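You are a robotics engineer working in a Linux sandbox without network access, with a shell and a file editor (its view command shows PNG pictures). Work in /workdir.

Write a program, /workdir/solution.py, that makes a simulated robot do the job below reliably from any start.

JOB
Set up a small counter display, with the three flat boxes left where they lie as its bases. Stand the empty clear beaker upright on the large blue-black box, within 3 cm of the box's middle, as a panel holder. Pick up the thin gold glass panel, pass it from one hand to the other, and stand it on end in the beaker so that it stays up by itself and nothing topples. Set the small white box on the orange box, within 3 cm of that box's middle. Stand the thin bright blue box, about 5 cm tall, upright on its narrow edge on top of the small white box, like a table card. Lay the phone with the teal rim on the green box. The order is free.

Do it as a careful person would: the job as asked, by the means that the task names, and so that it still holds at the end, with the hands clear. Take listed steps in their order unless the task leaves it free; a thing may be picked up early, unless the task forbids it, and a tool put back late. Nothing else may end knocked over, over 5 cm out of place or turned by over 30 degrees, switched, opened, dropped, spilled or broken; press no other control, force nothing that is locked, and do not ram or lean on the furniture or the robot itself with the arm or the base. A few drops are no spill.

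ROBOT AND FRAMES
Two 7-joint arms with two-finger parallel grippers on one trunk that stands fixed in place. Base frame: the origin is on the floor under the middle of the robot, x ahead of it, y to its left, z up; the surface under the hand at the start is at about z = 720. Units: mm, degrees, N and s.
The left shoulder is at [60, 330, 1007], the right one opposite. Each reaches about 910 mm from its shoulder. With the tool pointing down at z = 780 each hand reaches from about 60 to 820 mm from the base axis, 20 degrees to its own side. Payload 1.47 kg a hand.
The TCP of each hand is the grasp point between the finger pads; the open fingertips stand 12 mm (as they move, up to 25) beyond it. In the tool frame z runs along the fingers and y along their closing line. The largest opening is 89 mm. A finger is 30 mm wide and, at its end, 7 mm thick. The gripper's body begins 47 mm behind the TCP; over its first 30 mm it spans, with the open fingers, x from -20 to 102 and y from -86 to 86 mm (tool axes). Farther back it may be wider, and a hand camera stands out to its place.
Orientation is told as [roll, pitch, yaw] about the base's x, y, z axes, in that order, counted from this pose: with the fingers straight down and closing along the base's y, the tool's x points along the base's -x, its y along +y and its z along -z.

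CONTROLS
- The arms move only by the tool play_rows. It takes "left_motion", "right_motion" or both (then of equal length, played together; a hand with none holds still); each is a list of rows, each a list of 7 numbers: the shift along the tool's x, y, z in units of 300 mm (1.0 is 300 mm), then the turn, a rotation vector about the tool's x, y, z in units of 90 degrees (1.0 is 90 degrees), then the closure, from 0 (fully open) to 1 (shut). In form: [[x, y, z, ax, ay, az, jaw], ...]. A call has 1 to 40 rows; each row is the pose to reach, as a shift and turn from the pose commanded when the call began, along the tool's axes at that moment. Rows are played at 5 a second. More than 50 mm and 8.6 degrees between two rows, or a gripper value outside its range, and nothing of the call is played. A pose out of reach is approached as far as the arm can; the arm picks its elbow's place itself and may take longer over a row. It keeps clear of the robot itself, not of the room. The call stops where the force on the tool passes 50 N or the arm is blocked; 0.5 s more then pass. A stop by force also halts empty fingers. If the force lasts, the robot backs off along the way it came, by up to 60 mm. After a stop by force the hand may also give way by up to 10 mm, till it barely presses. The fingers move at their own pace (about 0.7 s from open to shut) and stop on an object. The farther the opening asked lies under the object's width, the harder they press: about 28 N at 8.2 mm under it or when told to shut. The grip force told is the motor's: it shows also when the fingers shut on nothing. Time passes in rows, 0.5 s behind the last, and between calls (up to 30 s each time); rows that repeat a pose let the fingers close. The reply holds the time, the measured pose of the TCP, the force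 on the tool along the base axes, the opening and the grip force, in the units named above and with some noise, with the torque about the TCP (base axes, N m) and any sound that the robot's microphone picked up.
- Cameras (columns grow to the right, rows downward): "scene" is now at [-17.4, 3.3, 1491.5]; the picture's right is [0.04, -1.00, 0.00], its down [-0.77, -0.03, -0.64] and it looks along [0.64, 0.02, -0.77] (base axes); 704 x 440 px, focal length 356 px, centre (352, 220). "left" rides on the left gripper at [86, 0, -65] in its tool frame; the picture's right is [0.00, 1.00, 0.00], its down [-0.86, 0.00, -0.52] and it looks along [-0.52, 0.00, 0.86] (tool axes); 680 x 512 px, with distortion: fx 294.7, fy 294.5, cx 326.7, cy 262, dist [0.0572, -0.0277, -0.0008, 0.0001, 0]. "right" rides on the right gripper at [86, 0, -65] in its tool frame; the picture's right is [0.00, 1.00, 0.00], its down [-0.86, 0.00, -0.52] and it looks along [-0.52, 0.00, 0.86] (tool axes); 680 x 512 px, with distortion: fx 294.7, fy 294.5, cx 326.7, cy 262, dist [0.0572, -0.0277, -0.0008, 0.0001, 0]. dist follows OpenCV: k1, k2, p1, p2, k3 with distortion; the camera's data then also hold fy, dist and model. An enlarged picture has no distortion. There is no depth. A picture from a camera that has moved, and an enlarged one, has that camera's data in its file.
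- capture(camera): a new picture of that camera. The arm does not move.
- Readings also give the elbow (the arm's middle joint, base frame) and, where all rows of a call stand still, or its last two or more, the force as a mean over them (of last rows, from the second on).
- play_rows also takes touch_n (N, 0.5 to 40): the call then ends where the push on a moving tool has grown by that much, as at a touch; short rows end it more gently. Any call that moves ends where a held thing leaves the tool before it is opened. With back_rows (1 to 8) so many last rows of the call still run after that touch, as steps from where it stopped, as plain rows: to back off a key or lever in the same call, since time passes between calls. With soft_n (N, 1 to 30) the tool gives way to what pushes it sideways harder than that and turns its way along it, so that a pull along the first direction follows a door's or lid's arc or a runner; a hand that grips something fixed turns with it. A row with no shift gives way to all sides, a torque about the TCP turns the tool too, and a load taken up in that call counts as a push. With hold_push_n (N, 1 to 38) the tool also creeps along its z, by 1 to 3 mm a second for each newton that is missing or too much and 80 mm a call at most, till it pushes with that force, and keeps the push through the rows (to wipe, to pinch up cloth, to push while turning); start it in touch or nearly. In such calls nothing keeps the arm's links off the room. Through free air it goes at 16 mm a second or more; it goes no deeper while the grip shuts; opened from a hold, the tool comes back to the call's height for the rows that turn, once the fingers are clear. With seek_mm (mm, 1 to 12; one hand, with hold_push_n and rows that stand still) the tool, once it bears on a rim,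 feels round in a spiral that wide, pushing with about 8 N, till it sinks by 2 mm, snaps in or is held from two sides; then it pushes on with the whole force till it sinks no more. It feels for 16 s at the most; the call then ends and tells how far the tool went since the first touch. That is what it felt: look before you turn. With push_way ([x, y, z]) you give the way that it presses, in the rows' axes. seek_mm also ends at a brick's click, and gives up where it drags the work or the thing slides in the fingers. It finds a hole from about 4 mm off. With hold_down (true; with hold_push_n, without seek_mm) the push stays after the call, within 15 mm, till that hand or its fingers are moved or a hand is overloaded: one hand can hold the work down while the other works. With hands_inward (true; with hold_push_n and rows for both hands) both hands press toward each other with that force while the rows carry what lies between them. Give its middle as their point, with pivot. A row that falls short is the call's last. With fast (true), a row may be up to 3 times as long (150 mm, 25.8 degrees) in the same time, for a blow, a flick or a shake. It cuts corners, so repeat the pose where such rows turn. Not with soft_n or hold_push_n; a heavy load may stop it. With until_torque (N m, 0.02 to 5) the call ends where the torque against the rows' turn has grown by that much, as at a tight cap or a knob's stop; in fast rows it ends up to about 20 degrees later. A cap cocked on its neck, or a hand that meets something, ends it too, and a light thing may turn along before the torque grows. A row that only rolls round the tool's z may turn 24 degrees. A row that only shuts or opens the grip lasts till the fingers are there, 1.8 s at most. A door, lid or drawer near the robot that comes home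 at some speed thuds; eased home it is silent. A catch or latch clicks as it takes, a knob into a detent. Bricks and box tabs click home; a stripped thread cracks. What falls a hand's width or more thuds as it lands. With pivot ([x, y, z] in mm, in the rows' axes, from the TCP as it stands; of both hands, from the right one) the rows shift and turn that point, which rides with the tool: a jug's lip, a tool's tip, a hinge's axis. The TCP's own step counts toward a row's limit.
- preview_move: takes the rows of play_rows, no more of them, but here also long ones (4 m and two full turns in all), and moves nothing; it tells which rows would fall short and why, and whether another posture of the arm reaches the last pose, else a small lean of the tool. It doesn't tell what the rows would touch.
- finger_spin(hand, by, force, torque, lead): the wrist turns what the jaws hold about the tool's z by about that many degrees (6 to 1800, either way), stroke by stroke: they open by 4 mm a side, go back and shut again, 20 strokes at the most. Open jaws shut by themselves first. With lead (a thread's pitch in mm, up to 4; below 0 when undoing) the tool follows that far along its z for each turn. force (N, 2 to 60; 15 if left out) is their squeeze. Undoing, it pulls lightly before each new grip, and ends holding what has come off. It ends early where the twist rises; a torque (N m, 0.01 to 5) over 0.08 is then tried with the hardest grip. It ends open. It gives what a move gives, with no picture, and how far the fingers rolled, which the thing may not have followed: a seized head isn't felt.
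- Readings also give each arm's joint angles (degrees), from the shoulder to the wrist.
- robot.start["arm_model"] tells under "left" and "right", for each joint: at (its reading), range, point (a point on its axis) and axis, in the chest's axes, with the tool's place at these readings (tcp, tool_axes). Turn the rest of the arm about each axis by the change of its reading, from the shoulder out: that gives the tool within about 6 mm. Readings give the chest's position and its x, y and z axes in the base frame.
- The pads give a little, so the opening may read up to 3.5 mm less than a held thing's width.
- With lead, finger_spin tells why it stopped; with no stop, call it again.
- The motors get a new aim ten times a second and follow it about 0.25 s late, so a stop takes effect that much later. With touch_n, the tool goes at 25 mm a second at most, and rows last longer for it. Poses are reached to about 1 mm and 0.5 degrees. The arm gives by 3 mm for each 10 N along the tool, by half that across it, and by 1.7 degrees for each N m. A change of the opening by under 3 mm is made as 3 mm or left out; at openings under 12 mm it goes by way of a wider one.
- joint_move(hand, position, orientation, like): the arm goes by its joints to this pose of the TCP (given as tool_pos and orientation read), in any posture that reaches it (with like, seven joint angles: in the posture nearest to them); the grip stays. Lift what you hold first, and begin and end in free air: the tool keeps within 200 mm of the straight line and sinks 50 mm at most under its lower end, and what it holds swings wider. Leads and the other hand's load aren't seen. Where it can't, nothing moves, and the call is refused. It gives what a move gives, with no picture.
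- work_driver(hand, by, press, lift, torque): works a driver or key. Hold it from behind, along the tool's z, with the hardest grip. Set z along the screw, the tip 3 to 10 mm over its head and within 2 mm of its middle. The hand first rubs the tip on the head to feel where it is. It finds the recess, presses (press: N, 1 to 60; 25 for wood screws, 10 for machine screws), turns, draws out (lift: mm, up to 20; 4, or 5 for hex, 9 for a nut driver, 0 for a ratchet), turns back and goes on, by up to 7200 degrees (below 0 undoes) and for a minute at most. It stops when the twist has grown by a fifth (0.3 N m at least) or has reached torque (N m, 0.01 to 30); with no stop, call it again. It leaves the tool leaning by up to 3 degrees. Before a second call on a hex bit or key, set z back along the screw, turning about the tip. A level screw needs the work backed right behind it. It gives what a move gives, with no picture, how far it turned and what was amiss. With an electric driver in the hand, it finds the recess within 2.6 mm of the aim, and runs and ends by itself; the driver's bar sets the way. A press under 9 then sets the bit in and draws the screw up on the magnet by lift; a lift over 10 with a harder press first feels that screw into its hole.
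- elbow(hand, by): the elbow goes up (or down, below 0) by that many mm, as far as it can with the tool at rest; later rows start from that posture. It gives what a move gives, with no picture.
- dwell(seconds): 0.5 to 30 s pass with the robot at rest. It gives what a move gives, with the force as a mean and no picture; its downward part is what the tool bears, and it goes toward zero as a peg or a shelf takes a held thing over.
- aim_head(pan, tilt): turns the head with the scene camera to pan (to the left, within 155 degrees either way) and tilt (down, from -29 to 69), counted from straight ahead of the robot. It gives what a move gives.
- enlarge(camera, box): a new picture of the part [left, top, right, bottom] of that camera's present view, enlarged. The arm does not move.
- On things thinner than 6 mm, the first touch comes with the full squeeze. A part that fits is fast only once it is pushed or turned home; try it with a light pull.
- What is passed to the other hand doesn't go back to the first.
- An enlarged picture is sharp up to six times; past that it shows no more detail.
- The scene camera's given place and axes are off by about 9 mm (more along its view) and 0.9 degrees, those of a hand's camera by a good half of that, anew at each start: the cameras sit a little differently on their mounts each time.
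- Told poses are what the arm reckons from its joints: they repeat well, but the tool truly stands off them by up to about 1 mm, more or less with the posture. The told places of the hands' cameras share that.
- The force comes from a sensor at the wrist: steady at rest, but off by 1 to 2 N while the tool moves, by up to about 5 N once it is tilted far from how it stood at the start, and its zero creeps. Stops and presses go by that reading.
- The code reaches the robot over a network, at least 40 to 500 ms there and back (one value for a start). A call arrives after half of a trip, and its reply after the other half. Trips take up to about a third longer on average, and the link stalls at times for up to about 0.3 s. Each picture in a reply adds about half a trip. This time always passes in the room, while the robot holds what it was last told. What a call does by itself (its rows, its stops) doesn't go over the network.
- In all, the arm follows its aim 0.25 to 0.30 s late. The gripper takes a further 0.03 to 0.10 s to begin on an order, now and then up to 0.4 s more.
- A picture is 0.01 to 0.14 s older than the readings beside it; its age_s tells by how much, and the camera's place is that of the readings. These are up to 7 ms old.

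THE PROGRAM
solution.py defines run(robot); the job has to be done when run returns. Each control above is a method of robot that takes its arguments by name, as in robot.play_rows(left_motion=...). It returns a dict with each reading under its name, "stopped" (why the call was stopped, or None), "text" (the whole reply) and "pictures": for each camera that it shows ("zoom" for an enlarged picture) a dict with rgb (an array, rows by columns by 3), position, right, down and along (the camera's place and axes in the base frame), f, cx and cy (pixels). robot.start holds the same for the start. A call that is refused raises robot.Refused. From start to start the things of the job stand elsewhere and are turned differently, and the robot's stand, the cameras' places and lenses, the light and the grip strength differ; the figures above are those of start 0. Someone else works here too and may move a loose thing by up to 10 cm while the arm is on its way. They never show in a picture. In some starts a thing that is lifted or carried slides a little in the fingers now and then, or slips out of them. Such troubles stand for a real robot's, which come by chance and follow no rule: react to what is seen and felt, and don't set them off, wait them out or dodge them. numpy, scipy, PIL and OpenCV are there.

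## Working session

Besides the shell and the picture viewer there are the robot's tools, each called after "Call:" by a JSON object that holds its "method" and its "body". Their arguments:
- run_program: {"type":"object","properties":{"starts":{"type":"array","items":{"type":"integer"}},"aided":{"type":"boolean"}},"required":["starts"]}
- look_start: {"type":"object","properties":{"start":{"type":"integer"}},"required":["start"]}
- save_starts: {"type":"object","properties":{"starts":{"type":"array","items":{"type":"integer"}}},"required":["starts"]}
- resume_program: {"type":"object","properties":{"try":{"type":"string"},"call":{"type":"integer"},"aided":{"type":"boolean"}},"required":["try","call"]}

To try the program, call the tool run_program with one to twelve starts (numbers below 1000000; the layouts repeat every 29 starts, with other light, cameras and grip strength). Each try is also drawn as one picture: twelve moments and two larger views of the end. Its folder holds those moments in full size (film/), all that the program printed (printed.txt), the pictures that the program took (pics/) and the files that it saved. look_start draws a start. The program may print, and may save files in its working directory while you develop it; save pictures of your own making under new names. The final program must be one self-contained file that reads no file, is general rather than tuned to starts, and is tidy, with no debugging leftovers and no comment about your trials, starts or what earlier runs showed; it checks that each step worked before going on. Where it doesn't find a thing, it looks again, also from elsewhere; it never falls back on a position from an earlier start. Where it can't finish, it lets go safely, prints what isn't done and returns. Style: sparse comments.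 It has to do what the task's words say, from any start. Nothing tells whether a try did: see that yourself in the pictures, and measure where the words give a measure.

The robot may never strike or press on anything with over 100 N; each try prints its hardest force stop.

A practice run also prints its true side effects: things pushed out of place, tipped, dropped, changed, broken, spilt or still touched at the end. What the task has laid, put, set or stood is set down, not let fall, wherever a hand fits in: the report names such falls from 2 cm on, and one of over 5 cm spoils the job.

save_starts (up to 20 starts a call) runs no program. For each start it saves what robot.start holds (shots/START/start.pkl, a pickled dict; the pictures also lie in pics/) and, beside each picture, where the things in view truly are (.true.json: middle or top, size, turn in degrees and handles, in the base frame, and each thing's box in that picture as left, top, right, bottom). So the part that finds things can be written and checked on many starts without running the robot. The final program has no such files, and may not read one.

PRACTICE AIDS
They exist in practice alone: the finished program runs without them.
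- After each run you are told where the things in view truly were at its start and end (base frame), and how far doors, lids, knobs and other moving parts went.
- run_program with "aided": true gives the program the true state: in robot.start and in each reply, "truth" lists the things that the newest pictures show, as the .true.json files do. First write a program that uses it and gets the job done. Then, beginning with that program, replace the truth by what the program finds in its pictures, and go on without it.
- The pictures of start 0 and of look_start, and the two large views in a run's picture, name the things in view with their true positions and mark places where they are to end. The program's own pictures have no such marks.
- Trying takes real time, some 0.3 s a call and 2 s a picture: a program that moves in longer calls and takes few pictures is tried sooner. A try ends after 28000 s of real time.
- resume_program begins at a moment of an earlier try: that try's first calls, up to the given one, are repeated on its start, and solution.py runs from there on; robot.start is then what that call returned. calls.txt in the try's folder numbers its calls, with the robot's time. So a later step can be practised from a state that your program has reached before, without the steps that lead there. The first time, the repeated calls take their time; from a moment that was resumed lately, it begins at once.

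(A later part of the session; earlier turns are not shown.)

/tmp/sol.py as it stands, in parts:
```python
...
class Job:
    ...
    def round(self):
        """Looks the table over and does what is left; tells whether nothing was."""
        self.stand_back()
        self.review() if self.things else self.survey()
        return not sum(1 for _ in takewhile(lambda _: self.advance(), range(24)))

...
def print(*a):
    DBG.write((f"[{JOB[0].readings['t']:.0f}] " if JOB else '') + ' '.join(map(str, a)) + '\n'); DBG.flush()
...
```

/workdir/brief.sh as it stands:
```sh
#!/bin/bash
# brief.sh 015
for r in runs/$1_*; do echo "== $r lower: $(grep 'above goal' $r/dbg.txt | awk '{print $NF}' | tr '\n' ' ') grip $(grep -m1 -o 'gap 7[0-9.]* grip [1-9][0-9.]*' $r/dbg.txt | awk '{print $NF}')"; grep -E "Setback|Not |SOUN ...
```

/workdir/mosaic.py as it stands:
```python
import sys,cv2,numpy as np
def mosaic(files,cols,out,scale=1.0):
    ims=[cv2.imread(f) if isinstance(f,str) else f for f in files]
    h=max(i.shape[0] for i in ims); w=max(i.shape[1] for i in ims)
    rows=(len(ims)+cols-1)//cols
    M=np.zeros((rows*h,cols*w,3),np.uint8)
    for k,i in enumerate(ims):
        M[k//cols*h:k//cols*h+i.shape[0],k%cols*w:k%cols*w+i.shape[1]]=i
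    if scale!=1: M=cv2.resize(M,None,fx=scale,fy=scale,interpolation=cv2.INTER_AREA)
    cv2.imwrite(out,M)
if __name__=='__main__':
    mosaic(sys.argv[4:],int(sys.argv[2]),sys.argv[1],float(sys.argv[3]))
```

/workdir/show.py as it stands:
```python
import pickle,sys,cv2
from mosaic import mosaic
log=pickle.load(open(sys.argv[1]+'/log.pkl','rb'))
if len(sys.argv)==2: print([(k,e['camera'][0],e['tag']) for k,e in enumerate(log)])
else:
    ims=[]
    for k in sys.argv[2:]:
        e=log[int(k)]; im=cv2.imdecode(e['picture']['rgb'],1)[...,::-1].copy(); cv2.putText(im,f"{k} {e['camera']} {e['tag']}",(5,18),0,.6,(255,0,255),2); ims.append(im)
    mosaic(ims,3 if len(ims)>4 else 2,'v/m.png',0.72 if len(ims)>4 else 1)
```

```bash
cd /workdir; ./brief.sh 016; echo; grep -v "< track\|< travel" runs/016_start140/dbg.txt | grep -A14 "pick_up.*phone" | cut -c1-190 | head -50
```

```text
== runs/016_start10 lower: -0.2 0.7 -0.3 0.3  grip 19.6
== runs/016_start116 lower: -0.2 0.1 -0.4 0.6 1.3  grip 27.0
== runs/016_start119 lower: -0.7 -0.5 -0.3 -0.4  grip 17.8
== runs/016_start122 lower: 0.2 -0.0 0.7 0.1  grip 26.3
== runs/016_start124 lower: -0.4 0.4 0.3 0.2  grip 16.8
== runs/016_start138 lower: 0.8 0.1 0.0 0.4  grip 20.6
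== runs/016_start139 lower: 0.9 -0.1 0.3 -0.2  grip 27.1
== runs/016_start140 lower: 0.9 -0.8 -0.1  grip 19.0
[174] Setback: the blue box slipped out of the left hand
[245]   < sweep ['blue box'] 
[245]   < seek True blue box [530.4, 317.8, 745.0] yaw 112 tilt 0 ERR [0.4, -0.2, -0.0] cpu 4.3
[379] Setback: the grip on the phone failed
[404] Setback: the grip on the phone failed
[428] Setback: the grip on the phone failed
[456] Setback: the grip on the phone failed
[481] Setback: the grip on the phone failed
[506] Setback: the grip on the phone failed
[532] Setback: the grip on the phone failed
[556] Setback: the grip on the phone failed
[581] Setback: the grip on the phone failed
[588] Not done: the phone is not in its place at the green box.
== runs/016_start141 lower: 2.8 3.5 1.4 -0.5  grip 25.8
[109] Setback: the beaker is not where it was
== runs/016_start142 lower: 4.4 0.4 -0.5 1.5  grip 18.8
[126] Setback: the phone slipped out of the right hand
[192]   < sweep ['phone'] 
[192]   < seek True phone [643.4, 59.6, 724.0] yaw -4 tilt 0 ERR [0.4, -0.4, 0.0] 
[269] Setback: the blue box slipped out of the left hand
[339]   < sweep ['blue box'] 
[339]   < seek True blue box [664.2, 329.7, 745.0] yaw 90 tilt 0 ERR [0.2, 0.7, 0.0] cpu 4.2
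[384] Setback: the grip on the panel failed
== runs/016_start143 lower: 0.4 0.8 -0.8 -0.7  grip 20.8
[132] Setback: the phone did not stay where it was set
[218] Setback: the grip on the panel failed
== runs/016_start144 lower: -0.7 0.6 0.3 0.8  grip 21.3
[104] Setback: the beaker did not stay where it was set
[254] Setback: the grip on the phone failed
[278] Setback: the grip on the phone failed
[301] Setback: the grip on the phone failed
[326] Setback: the grip on the phone failed

[363]  > pick_up (call 155 pic 44) phone left own 19.0 lean 38
[373]   < feel False left [782.0, 182.4, 745.1] [-0.4, 38.0, -123.7] gap 88.7 grip 0.0 F [0.0, -0.1, -0.3] span 624 J [22, 69, -2, 52, -42, 58, 101]  
[375]   < feel True left [781.5, 182.9, 739.7] [0.1, 38.3, -122.9] gap 88.7 grip 0.1 F [-0.2, 0.1, 0.4] span 624 J [22, 70, -3, 52, -42, 57, 102] stopped in row 7 (left hand): the force on t
[379]   < set_opening left 62 gap 75.7 grip 19.4 F [-0.6, 0.3, -0.2] 
[379]     !! left [782.3, 183.6, 745.5] [0.4, 37.8, -122.8] gap 75.7 grip 19.4 F [-0.6, 0.3, -0.2] span 623 J [22, 69, -3, 53, -42, 57, 102] 
[379]     !! right [360.4, -500.1, 1049.7] [0.4, -0.3, 90.2] gap 88.4 grip 0.0 F [0.1, 0.2, 0.2] span 398 J [-26, -26, -3, 128, -1, 78, 62] 
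[379] Setback: the grip on the phone failed
[380]  < set_opening left 89 gap 88.7 grip 0.0 F [-0.5, 0.3, -0.3] 
[382]  > review (call 164 pic 45) 
[386]  < review [] cpu 1.7
[386]  < plan phone cost 21.7 left 
[386]  > pick_up (call 169 pic 49) phone left own 19.0 lean 38
[398]   < feel False left [781.9, 182.6, 744.2] [0.0, 38.2, -123.3] gap 88.7 grip 0.1 F [0.3, 0.3, -0.4] span 624 J [22, 69, -3, 53, -42, 57, 102]  
[400]   < feel True left [782.2, 182.8, 739.6] [0.1, 38.2, -122.9] gap 88.7 grip 0.0 F [0.6, -0.1, 0.1] span 625 J [22, 70, -3, 52, -42, 57, 102] stopped in row 6 (left hand): the force on t
[404]   < set_opening left 62 gap 75.7 grip 19.3 F [-0.2, 0.4, 0.9] 
[404]     !! left [782.1, 183.1, 746.0] [-0.1, 37.5, -123.1] gap 75.7 grip 19.3 F [-0.2, 0.4, 0.9] span 625 J [22, 69, -3, 52, -41, 58, 101] 
[404]     !! right [360.4, -500.1, 1049.7] [0.4, -0.3, 90.2] gap 88.4 grip 0.0 F [0.2, -0.1, 0.1] span 398 J [-26, -26, -3, 128, -1, 78, 62] 
[404] Setback: the grip on the phone failed
[405]  < set_opening left 89 gap 88.7 grip 0.1 F [0.1, 0.2, -0.1] 
[407]  > review (call 178 pic 50) 
[411]  < review [] cpu 1.5
[411]  < plan phone cost 21.6 left 
[411]  > pick_up (call 183 pic 54) phone left own 19.0 lean 38
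[422]   < feel False left [782.5, 183.1, 745.2] [0.2, 37.8, -122.5] gap 88.7 grip 0.1 F [0.3, 0.1, -0.1] span 625 J [22, 69, -3, 52, -41, 58, 101]  
[424]   < feel True left [782.7, 182.3, 739.9] [0.1, 38.2, -122.8] gap 88.7 grip 0.6 F [-0.4, 0.2, 0.7] span 626 J [23, 70, -4, 52, -41, 58, 102] stopped in row 6 (left hand): the force on t
[428]   < set_opening left 62 gap 75.7 grip 19.5 F [-0.3, 0.2, -0.3] 
[428]     !! left [782.2, 184.2, 745.8] [-0.2, 38.0, -123.1] gap 75.7 grip 19.5 F [-0.3, 0.2, -0.3] span 625 J [22, 69, -4, 52, -41, 58, 101] 
[428]     !! right [360.4, -500.1, 1049.7] [0.4, -0.3, 90.2] gap 88.4 grip 0.1 F [-0.1, 0.0, 0.1] span 398 J [-26, -26, -3, 128, -1, 78, 62] 
[428] Setback: the grip on the phone failed
[430]  < set_opening left 89 gap 88.7 grip 0.0 F [-0.1, 0.2, -0.3] 
[432]  > review (call 192 pic 55) 
[436]     joint_move left 
[437]  < review [] 
[437]  < plan phone cost 21.5 left 
[437]  > pick_up (call 198 pic 59) phone left own 19.0 lean 38
[449]   < feel False left [783.2, 183.7, 745.4] [0.0, 38.2, -123.1] gap 88.7 grip 0.1 F [-0.3, 0.3, 0.2] span 625 J [15, 70, 12, 51, -57, 63, 105]  
[452]   < feel True left [783.0, 183.8, 739.9] [-0.1, 38.0, -123.6] gap 88.7 grip 0.3 F [-0.2, 0.6, -0.4] span 625 J [15, 70, 12, 51, -57, 62, 105] stopped in row 8 (left hand): the force on
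[456]   < set_opening left 62 gap 75.7 grip 19.4 F [-0.2, -0.7, 2.2] 
[456]     !! left [780.6, 182.7, 746.0] [-0.2, 38.0, -123.2] gap 75.7 grip 19.4 F [-0.2, -0.7, 2.2] span 623 J [15, 70, 12, 52, -57, 63, 105] 
[456]     !! right [360.3, -500.1, 1049.7] [0.3, -0.3, 90.2] gap 88.4 grip 0.1 F [0.0, -0.2, -0.2] span 397 J [-26, -26, -3, 128, -1, 78, 62] 
[456] Setback: the grip on the phone failed
[458]  < set_opening left 89 gap 88.7 grip 0.1 F [-0.3, 0.0, -0.2] 
[460]  > review (call 207 pic 60) 
[464]  < review [] cpu 1.6
[464]  < plan phone cost 21.3 left 
[464]  > pick_up (call 212 pic 64) phone left own 19.0 lean 38
[475]   < feel False left [781.1, 185.7, 744.4] [0.3, 38.1, -123.1] gap 88.7 grip 0.1 F [-0.3, 0.4, 0.0] span 621 J [15, 69, 12, 53, -57, 62, 106]  
[477]   < feel True left [781.8, 185.6, 739.9] [0.1, 37.9, -123.1] gap 88.7 grip 0.4 F [0.2, 0.0, 0.8] span 623 J [15, 70, 12, 52, -57, 62, 106] stopped in row 7 (left hand): the force on th
[481]   < set_opening left 62 gap 75.7 grip 19.1 F [0.2, 0.1, 0.0] 
[481]     !! left [781.4, 184.6, 745.8] [-0.3, 38.4, -123.4] gap 75.7 grip 19.1 F [0.2, 0.1, 0.0] span 623 J [16, 70, 12, 52, -57, 62, 105] 
```

```bash
cd /workdir && for s in 140 142; do grep -B5 "Setback: the .* slipped" runs/016_start$s/dbg.txt | cut -c1-200; done; for s in 142 143; do grep -B8 "Setback: the grip on the panel" runs/016_start$s/dbg.txt | grep -v '!!' | cut -c1-200;  done; grep -B7 -A12 "Setback: the phone did not" runs/016_start143/dbg.txt | grep -v '!!'| cut -c1-170; grep "pick_up.*phone\|set_opening.* 62 \|track.*phone" runs/016_start144/dbg.txt | cut -c1-130 | tail -22; grep -B5 "Setback: the beaker is not" runs/016_start141/dbg.txt | cut -c1-200
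```

```text
[168]   < feel False left [686.3, 330.6, 758.7] [0.0, -9.9, -162.9] gap 49.6 grip 0.0 F [-0.1, 0.1, -0.1] span 592 J [5, 53, -10, 71, 12, 66, 10]  
[170]   < set_opening left 6 gap 14.8 grip 17.1 F [-0.3, 0.0, -0.1] 
[172]  > set_down (call 75 pic 19) blue box left
[174]     !! left [461.4, 315.0, 842.6] [0.0, -10.1, -155.5] gap 5.3 grip 0.1 F [-0.4, 0.0, 0.4] span 377 J [13, 5, -13, 132, 7, 52, 20] stopped in row 7 (left hand): the held thing left the tool; the
[174]     !! right [359.8, -499.6, 1051.2] [0.3, 0.3, 90.0] gap 88.7 grip 0.0 F [0.4, 0.1, 0.0] span 397 J [-46, -27, 14, 128, 6, 78, 55] stopped in row 7 (left hand): the held thing left the tool; th
[174] Setback: the blue box slipped out of the left hand
[118]   < feel False right [643.6, 71.8, 741.8] [-0.1, -10.0, 86.7] gap 88.4 grip 0.1 F [0.5, 0.0, -0.2] span 608 J [35, 60, -4, 64, 15, 51, 118]  
[120]   < feel True right [643.3, 70.7, 734.6] [0.0, -9.9, 86.7] gap 88.4 grip 0.2 F [1.0, 0.1, 0.2] span 608 J [35, 61, -4, 64, 15, 50, 117] stopped in row 7 (right hand): the force on the tool chang
[124]   < set_opening right 62 gap 72.9 grip 26.8 F [0.2, 0.0, 0.2] 
[126]     !! left [359.9, 498.7, 1050.0] [-0.1, 0.0, -89.9] gap 88.8 grip 0.1 F [-0.3, -0.2, 0.2] span 395 J [-29, -26, 0, 128, 0, 78, 61] stopped in row 5 (right hand): the held thing left the tool; 
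[126]     !! right [642.5, 70.2, 791.2] [0.0, -10.4, 86.7] gap 62.4 grip 0.1 F [-0.1, -0.3, -0.3] span 605 J [35, 55, -4, 65, 15, 55, 118] stopped in row 5 (right hand): the held thing left the tool; 
[126] Setback: the phone slipped out of the right hand
--
[263]   < feel False left [682.0, 336.0, 758.9] [-0.3, -9.9, -173.8] gap 49.2 grip 0.1 F [-0.5, -0.3, -0.3] span 590 J [-17, 55, 26, 72, -22, 68, 16]  
[266]   < set_opening left 6 gap 14.9 grip 21.1 F [-0.2, -0.3, -0.4] 
[268]  > set_down (call 132 pic 36) blue box left
[269]     !! left [630.4, 313.0, 821.9] [0.0, -9.2, 169.7] gap 6.3 grip 0.0 F [-0.5, -0.4, -0.3] span 539 J [-22, 39, 30, 90, -22, 66, 5] stopped in row 4 (left hand): the held thing left the tool; th
[269]     !! right [359.9, -499.0, 1049.9] [-0.2, 0.2, 89.9] gap 88.8 grip 0.1 F [0.5, 0.1, -0.3] span 394 J [-30, -26, 0, 129, 0, 78, 61] stopped in row 4 (left hand): the held thing left the tool; t
[269] Setback: the blue box slipped out of the left hand
[367]  > pick_up (call 180 pic 53) panel right own 6.8 lean 38
[374]   < travel left [361.7, 500.2, 1050.2] [-0.1, 0.3, -90.3] gap 88.8 grip 0.1 F [-0.4, -0.2, -0.2] span 396 J [-40, -26, 9, 128, 4, 78, 57]  
[378]   < travel right [780.5, -105.7, 884.9] [-3.9, -37.9, 88.5] gap 88.8 grip 0.0 F [0.1, 0.5, -0.1] span 631 J [0, 60, 17, 49, 24, 63, 91]  
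[378]   < track True panel [781.3, -49.1, 816.2] yaw -0 tilt 0 ERR [1.3, 0.9, 0.2] share [0.4, 0.24, 0.29, 1.0] 
[382]   < feel False right [781.8, -104.9, 815.3] [-3.9, -37.9, 88.4] gap 88.8 grip 0.0 F [0.0, 1.3, 0.3] span 629 J [0, 66, 17, 50, 25, 57, 87]  
[384]   < set_opening right 62 gap 73.3 grip 25.7 F [0.4, 0.7, 0.5] 
[384] Setback: the grip on the panel failed
[201]  > pick_up (call 104 pic 27) panel right own 4.7 lean 30
[208]   < travel left [358.9, 498.8, 1050.8] [0.2, 0.4, -89.6] gap 88.8 grip 0.0 F [-0.4, 0.1, -0.3] span 394 J [-40, -27, 8, 129, 4, 78, 57]  
[212]   < travel right [779.9, -148.3, 884.9] [-3.6, -30.0, 87.9] gap 88.8 grip 0.0 F [-0.4, -0.1, -0.2] span 632 J [3, 58, 6, 48, 26, 67, 90]  
[212]   < track True panel [781.4, -100.5, 817.0] yaw 0 tilt 0 ERR [1.4, -0.5, 1.0] share [0.38, 0.26, 0.16, 1.0] 
[216]   < feel False right [781.7, -150.1, 814.7] [-3.2, -30.0, 87.7] gap 88.8 grip 0.1 F [-0.1, -0.1, 0.3] span 630 J [3, 64, 6, 50, 27, 61, 87]  
[218]   < set_opening right 62 gap 73.2 grip 25.6 F [0.0, 0.1, 2.3] 
[218] Setback: the grip on the panel failed
[129]   < lower True above goal 0.8 
[129]   > let_go (call 64 pic 16) phone [496.8, -421.4, 746.7] yaw -115 tilt 0 ERR [2.8, -1.4, -39.3]
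[131]    < set_opening right 89 gap 88.8 grip 0.1 F [0.0, -0.3, 0.2] 
[132]       truth phone ([494.0, -420.0, 746.0], 65.0, 0) [742.0, 750.0]
[132]   < track False phone [496.4, -421.2, 746.0] yaw -115 tilt 0 ERR [2.4, -1.2, 0.0] share [0.15, 0.07, 0.2, 0.48] 
[132] Setback: the phone did not stay where it was set
[134]  < set_opening right 89 gap 88.8 grip 0.1 F [0.2, -0.1, 0.0] 
[136]  > review (call 69 pic 17) 
[139]   < travel right [359.6, -500.0, 1049.1] [0.0, 0.0, 90.0] gap 88.8 grip 0.0 F [-0.1, 0.0, 0.4] span 395 J [-17, -27, -10, 128, -5, 78, 65]  
[139]   < track True panel [780.1, -100.1, 817.0] yaw -0 tilt 0 ERR [0.1, -0.1, 1.0] share [0.22, 0.17, 0.22, 0.97] 
[139]   < track True blue box [669.7, 324.1, 745.0] yaw 133 tilt 0 ERR [0.7, 1.1, 0.0] share [1.0, 1.0, 1.0, 1.0] 
[139]   < track True white box [774.2, 187.6, 733.0] yaw -172 tilt 0 ERR [1.2, 0.6, 0.0] share [0.35, 0.51, 0.34, 0.91] 
[139]   < track True phone [493.4, -421.4, 746.0] yaw -115 tilt 0 ERR [-0.6, -1.4, 0.0] share [0.57, 0.65, 0.62, 0.57] 
[139]   < track True beaker [507.0, -11.9, 812.5] yaw -179 tilt 0 ERR [1.0, -1.9, -0.5] share [0.84, 0.83, 0.84, 0.83] 
[139]   < track True orange box [495.3, 222.7, 732.5] yaw 157 tilt 0 ERR [0.3, 0.7, 0.5] share [0.68, 0.75, 0.85, 0.76] 
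[139]  < review [] cpu 2.0
[139]  < plan white box cost 1.0 left 
[139]  > pick_up (call 74 pic 21) white box left own 0.2 lean 10
[199]   < set_opening left 62 gap 70.7 grip 27.4 F [-0.4, -0.2, 1.3] 
[234]  > pick_up (call 116 pic 32) phone left own 19.7 lean 38
[245]   < track True phone [756.0, 67.4, 724.0] yaw 148 tilt 0 ERR [0.0, 0.4, 0.0] share [0.05, 0.05, 0.04, 0.86] 
[254]   < set_opening left 62 gap 75.6 grip 27.2 F [-0.7, 0.2, 2.2] 
[263]   < track True phone [757.5, 68.5, 724.0] yaw 148 tilt 0 ERR [1.5, 1.5, 0.0] share [0.07, 0.08, 0.05, 1.0] 
[263]  > pick_up (call 133 pic 37) phone left own 19.7 lean 38
[269]   < track True phone [755.8, 67.6, 724.0] yaw 148 tilt 0 ERR [-0.2, 0.6, 0.0] share [0.05, 0.06, 0.07, 0.93] 
[278]   < set_opening left 62 gap 75.6 grip 27.1 F [-1.3, -0.2, 0.5] 
[286]   < track True phone [757.1, 70.1, 724.0] yaw 148 tilt 0 ERR [2.1, 1.1, 0.0] share [0.06, 0.08, 0.05, 1.0] 
[286]  > pick_up (call 147 pic 42) phone left own 19.7 lean 38
[292]   < track True phone [755.6, 69.1, 724.0] yaw 148 tilt 0 ERR [0.6, 0.1, 0.0] share [0.01, 0.01, 0.0, 0.93] 
[301]   < set_opening left 62 gap 75.3 grip 27.3 F [-2.4, 0.2, 3.2] 
[309]   < track True phone [756.3, 71.3, 724.0] yaw 148 tilt 0 ERR [2.3, 1.3, 0.0] share [0.07, 0.08, 0.07, 1.0] 
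[309]  > pick_up (call 161 pic 47) phone left own 8.2 lean 38
[316]   < track True phone [754.7, 70.1, 724.0] yaw 147 tilt 0 ERR [0.7, 0.1, 0.0] share [0.0, 0.04, 0.05, 0.97] 
[326]   < set_opening left 62 gap 73.2 grip 27.2 F [-1.1, -0.1, 0.2] 
[333]   < track True phone [756.1, 71.4, 724.0] yaw 148 tilt 0 ERR [2.1, 1.4, 0.0] share [0.07, 0.06, 0.06, 1.0] 
[333]  > pick_up (call 175 pic 52) phone left own 8.2 lean 38
[339]   < track True phone [754.6, 70.8, 724.0] yaw 148 tilt 0 ERR [0.6, 0.8, 0.0] share [0.05, 0.05, 0.05, 0.93] 
[348]   < set_opening left 62 gap 72.8 grip 26.8 F [-1.4, 0.7, 2.5] 
[364]   < track True phone [492.2, -351.6, 746.0] yaw 73 tilt 0 ERR [0.2, 0.4, -0.0] share [0.28, 0.24, 0.26, 0.88] 
[372]   < track True phone [492.1, -351.3, 746.0] yaw 74 tilt 0 ERR [0.1, 0.7, -0.0] share [0.26, 0.2, 0.18, 0.81] 
[104]  > pick_up (call 52 pic 14) beaker left own 0.0 lean 0
[109]   < travel left [438.8, 84.3, 915.4] [-0.1, 0.0, -90.0] gap 88.8 grip 0.1 F [0.0, 0.2, 0.0] span 407 J [19, 0, 14, 126, 0, 54, 123]  
[109]   < track False beaker [438.7, 84.4, 812.5] yaw 92 tilt 0 ERR [-2.3, -24.6, -0.5] share [0.09, 0.0, 0.14, 0.14] 
[109]     !! left [438.8, 84.3, 915.4] [-0.1, 0.0, -90.0] gap 88.8 grip 0.1 F [0.0, 0.2, 0.0] span 407 J [19, 0, 14, 126, 0, 54, 123] 
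[109]     !! right [360.2, -500.4, 1049.2] [-0.4, -0.2, 89.9] gap 88.8 grip 0.0 F [0.0, 0.1, 0.3] span 394 J [-30, -26, 0, 129, 0, 78, 60] 
[109] Setback: the beaker is not where it was
```

```bash
cd /workdir && grep -v "< travel\|set_opening" runs/016_start141/dbg.txt | sed -n 18,48p | cut -c1-170; python3 show.py runs/016_start141 12 13 14 16
```

```text
      beaker [490.7, -150.7, 777.5] yaw 0 tilt 0 ERR [0.7, -0.7, -0.5]
      {'scene': [2.7, 7.9, -13.8, 0.4, -0.0, 0.6], 'left': [-0.5, 3.0, 5.0, -0.0, -0.5, 0.7], 'right': [-1.3, -1.8, -3.9, 0.1, -0.0, 0.4]} cpu 8.1
[55]  < survey [] cpu 9.2
[55]  < plan beaker cost 0.0 left 
[55]  > pick_up (call 29 pic 11) beaker left own 0.0 lean 0
[73]   < track True beaker [489.6, -149.7, 777.5] yaw 0 tilt 0 ERR [-0.4, 0.3, -0.5] share [0.23, 0.24, 0.25, 0.57] 
[77]   < feel False left [489.7, -149.3, 810.1] [0.0, 0.2, -0.1] gap 88.8 grip 0.0 F [-0.3, 0.0, -0.1] span 571 J [32, 46, 23, 80, -19, 58, -122]  
[81]  > set_down (call 36 pic 12) beaker left
[85]       truth beaker ([440.0, 110.0, 848.0], -178.0, 1) [790.0, 906.0]
[85]   < track True dark box [442.2, 107.0, 737.5] yaw 92 tilt 0 ERR [1.2, -1.0, 0.5] share [0.54, 0.17, 0.55, 0.91] 
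[88]    < feel False left [441.6, 108.1, 850.9] [-0.3, 0.1, 92.0] gap 79.2 grip 25.4 F [-0.2, -0.2, -0.5] span 375 J [18, 4, 12, 133, -2, 43, -57]  
[90]    < feel True left [442.5, 107.9, 848.2] [-0.1, -0.1, 91.9] gap 79.2 grip 26.2 F [-0.1, 0.0, 0.2] span 377 J [18, 5, 12, 132, -2, 43, -57] stopped in row 7 (left ha
[90]   < lower True above goal 2.8 
[90]   > let_go (call 40 pic 13) beaker [442.6, 108.0, 815.3] yaw 92 tilt 0 ERR [2.6, -2.0, -32.7]
[100]    < gauge widest 2.7 
[104]       truth beaker ([441.0, 109.0, 813.0], -178.0, 0) [755.0, 870.0]
[104]   < track True beaker [438.7, 84.4, 812.5] yaw 92 tilt 0 ERR [-2.3, -24.6, -0.5] share [0.16, 0.54, 0.31, 0.36] 
[104]  < plan beaker cost 0.0 left 
[104]  > pick_up (call 52 pic 14) beaker left own 0.0 lean 0
[109]   < track False beaker [438.7, 84.4, 812.5] yaw 92 tilt 0 ERR [-2.3, -24.6, -0.5] share [0.09, 0.0, 0.14, 0.14] 
[109]     !! left [438.8, 84.3, 915.4] [-0.1, 0.0, -90.0] gap 88.8 grip 0.1 F [0.0, 0.2, 0.0] span 407 J [19, 0, 14, 126, 0, 54, 123] 
[109]     !! right [360.2, -500.4, 1049.2] [-0.4, -0.2, 89.9] gap 88.8 grip 0.0 F [0.0, 0.1, 0.3] span 394 J [-30, -26, 0, 129, 0, 78, 60] 
[109] Setback: the beaker is not where it was
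[112]  > review (call 56 pic 15) 
[116]     joint_move left 
[117]   < track True panel [731.6, -50.2, 816.8] yaw 0 tilt 0 ERR [1.6, -0.2, 0.8] share [0.39, 0.32, 0.41, 1.0] 
[117]   < track True blue box [694.7, 364.2, 745.0] yaw 116 tilt 0 ERR [1.7, 1.2, 0.0] share [1.0, 1.0, 1.0, 1.0] 
[117]   < track True white box [751.0, 208.5, 733.0] yaw -116 tilt 0 ERR [2.0, 0.5, 0.0] share [0.62, 0.41, 0.43, 0.97] 
[117]   < track True phone [625.4, 61.0, 724.0] yaw 11 tilt 0 ERR [1.4, -0.0, 0.0] share [0.02, 0.03, 0.03, 1.0] 
[117]   < track True beaker [441.5, 110.3, 812.5] yaw 92 tilt 0 ERR [0.5, 1.3, -0.5] share [0.21, 0.35, 0.26, 0.35] 
[117]   < track True orange box [485.2, 276.1, 732.5] yaw 124 tilt 0 ERR [1.2, 1.1, 0.5] share [0.91, 0.91, 0.91, 0.91] 
```

View /workdir/v/m.png

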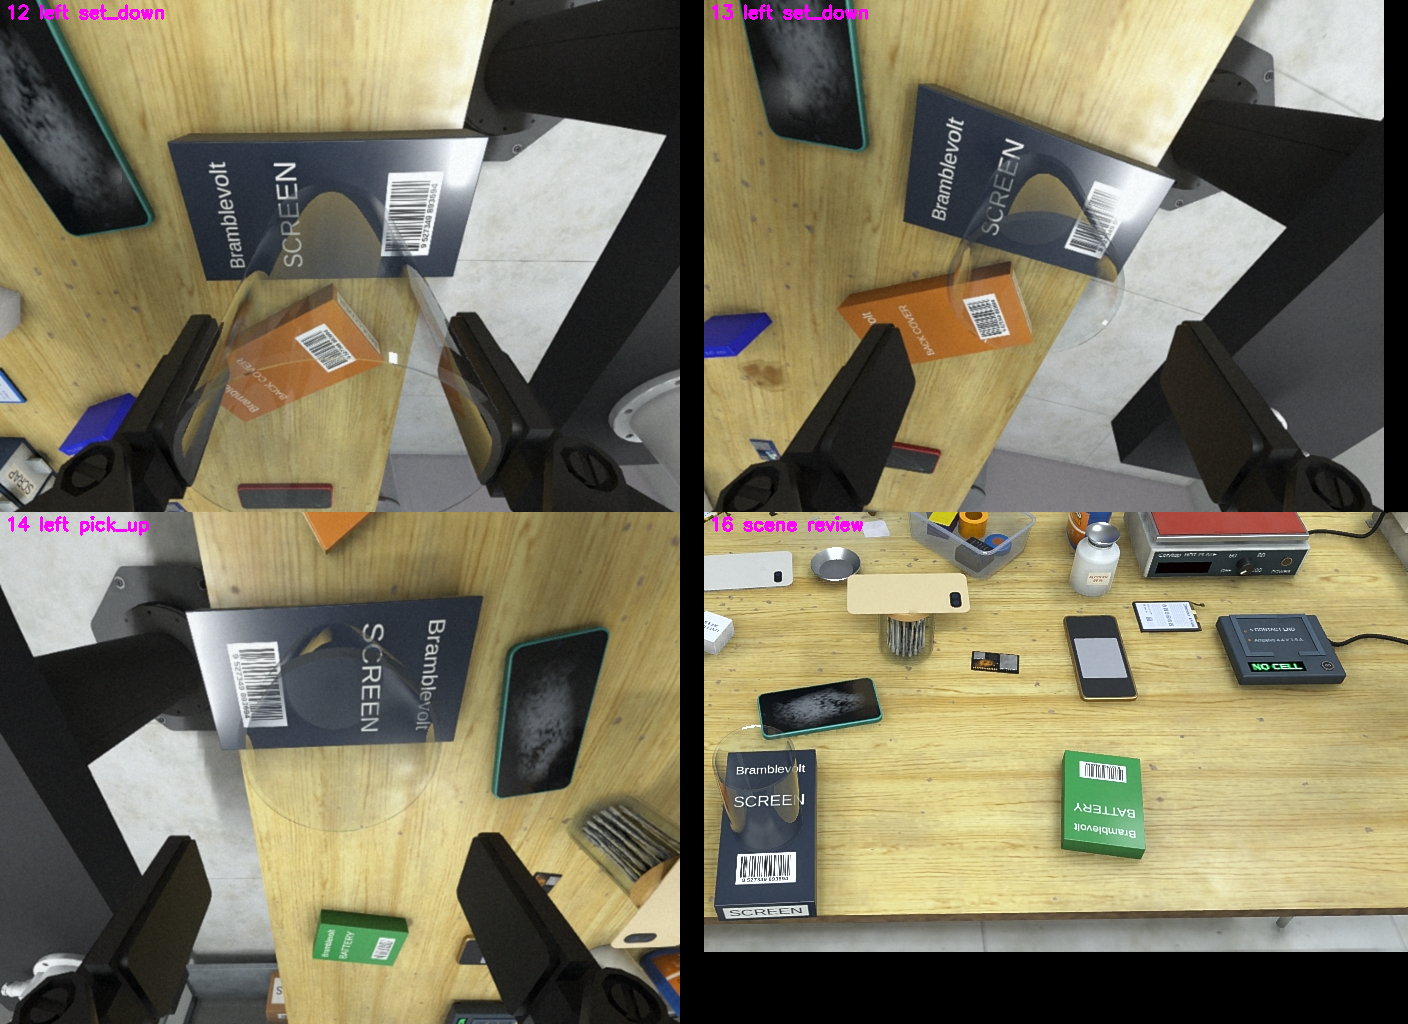

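```bash
cd /workdir && python3 - <<'EOF'
import glob,re,collections,numpy as np
st=collections.defaultdict(list)
for r in sorted(glob.glob('runs/01[456]_*')):
    ctx=None
    for l in open(r+'/dbg.txt'):
        m=re.search(r'> (review|pick_up|set_down|stand_panel|let_go|pass_panel)',l)
        if m: ctx=m.group(1)
        m=re.search(r'< track (True|False) ([a-z ]+) \[([^\]]*)\].*ERR \[([^\]]*)\]',l)
        if m:
            e=np.array(eval(m.group(4))); z=eval(m.group(3))[2]
            st[ctx,m.group(2),'up' if (m.group(2)=='beaker' and z>800) or (m.group(2)=='panel' and z>830) or (m.group(2)=='phone' and z>740) else ''].append((m.group(1)=='True',np.hypot(*e[:2]),r[5:]))
for k,v in sorted(st.items()):
    print(k,len(v),'missed',[x[2] for x in v if not x[0]],'off',[(round(x[1]),x[2]) for x in v if x[0] and x[1]>4.5])
EOF
```

```text
('let_go', 'beaker', 'up') 35 missed ['014_start24', '014_start28', '015_start14', '015_start24', '016_start144'] off [(25, '016_start141')]
('let_go', 'blue box', '') 36 missed [] off []
('let_go', 'panel', 'up') 33 missed [] off []
('let_go', 'phone', '') 4 missed [] off []
('let_go', 'phone', 'up') 33 missed ['016_start143'] off []
('let_go', 'white box', '') 36 missed [] off []
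('pick_up', 'beaker', '') 37 missed ['014_start11'] off []
('pick_up', 'beaker', 'up') 1 missed ['016_start141'] off []
('pick_up', 'blue box', '') 38 missed [] off []
('pick_up', 'panel', '') 37 missed ['014_start7'] off []
('pick_up', 'phone', '') 55 missed [] off []
('pick_up', 'white box', '') 36 missed [] off []
('review', 'beaker', '') 5 missed ['014_start24', '014_start24'] off [(604, '014_start24'), (607, '014_start24')]
('review', 'beaker', 'up') 22 missed ['014_start24', '014_start24'] off []
('review', 'blue box', '') 69 missed [] off []
('review', 'dark box', '') 5 missed [] off []
('review', 'green box', '') 33 missed [] off [(5, '015_start5')]
('review', 'orange box', '') 11 missed [] off []
('review', 'panel', '') 18 missed ['014_start7', '014_start7'] off []
('review', 'panel', 'up') 46 missed [] off []
('review', 'phone', '') 29 missed [] off []
('review', 'phone', 'up') 38 missed [] off []
('review', 'white box', '') 13 missed [] off []
('set_down', 'dark box', '') 35 missed [] off []
('set_down', 'green box', '') 38 missed ['014_start1', '014_start11', '014_start13', '014_start17', '014_start28', '014_start4', '014_start4', '014_start7', '014_start8', '015_start10', '015_start19', '015_start2', '015_start20', '015_start21', '015_start7', '015_start9', '016_start119', '016_start122', '016_start124', '016_start138', '016_start139', '016_start142', '016_start143', '016_start144'] off [(5, '014_start18'), (7, '014_start18'), (5, '016_start141')]
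('set_down', 'orange box', '') 36 missed [] off []
('set_down', 'white box', '') 38 missed [] off [(8, '014_start4'), (8, '014_start4'), (7, '015_start19'), (7, '015_start19')]
('stand_panel', 'beaker', 'up') 34 missed [] off [(6, '015_start12')]
```

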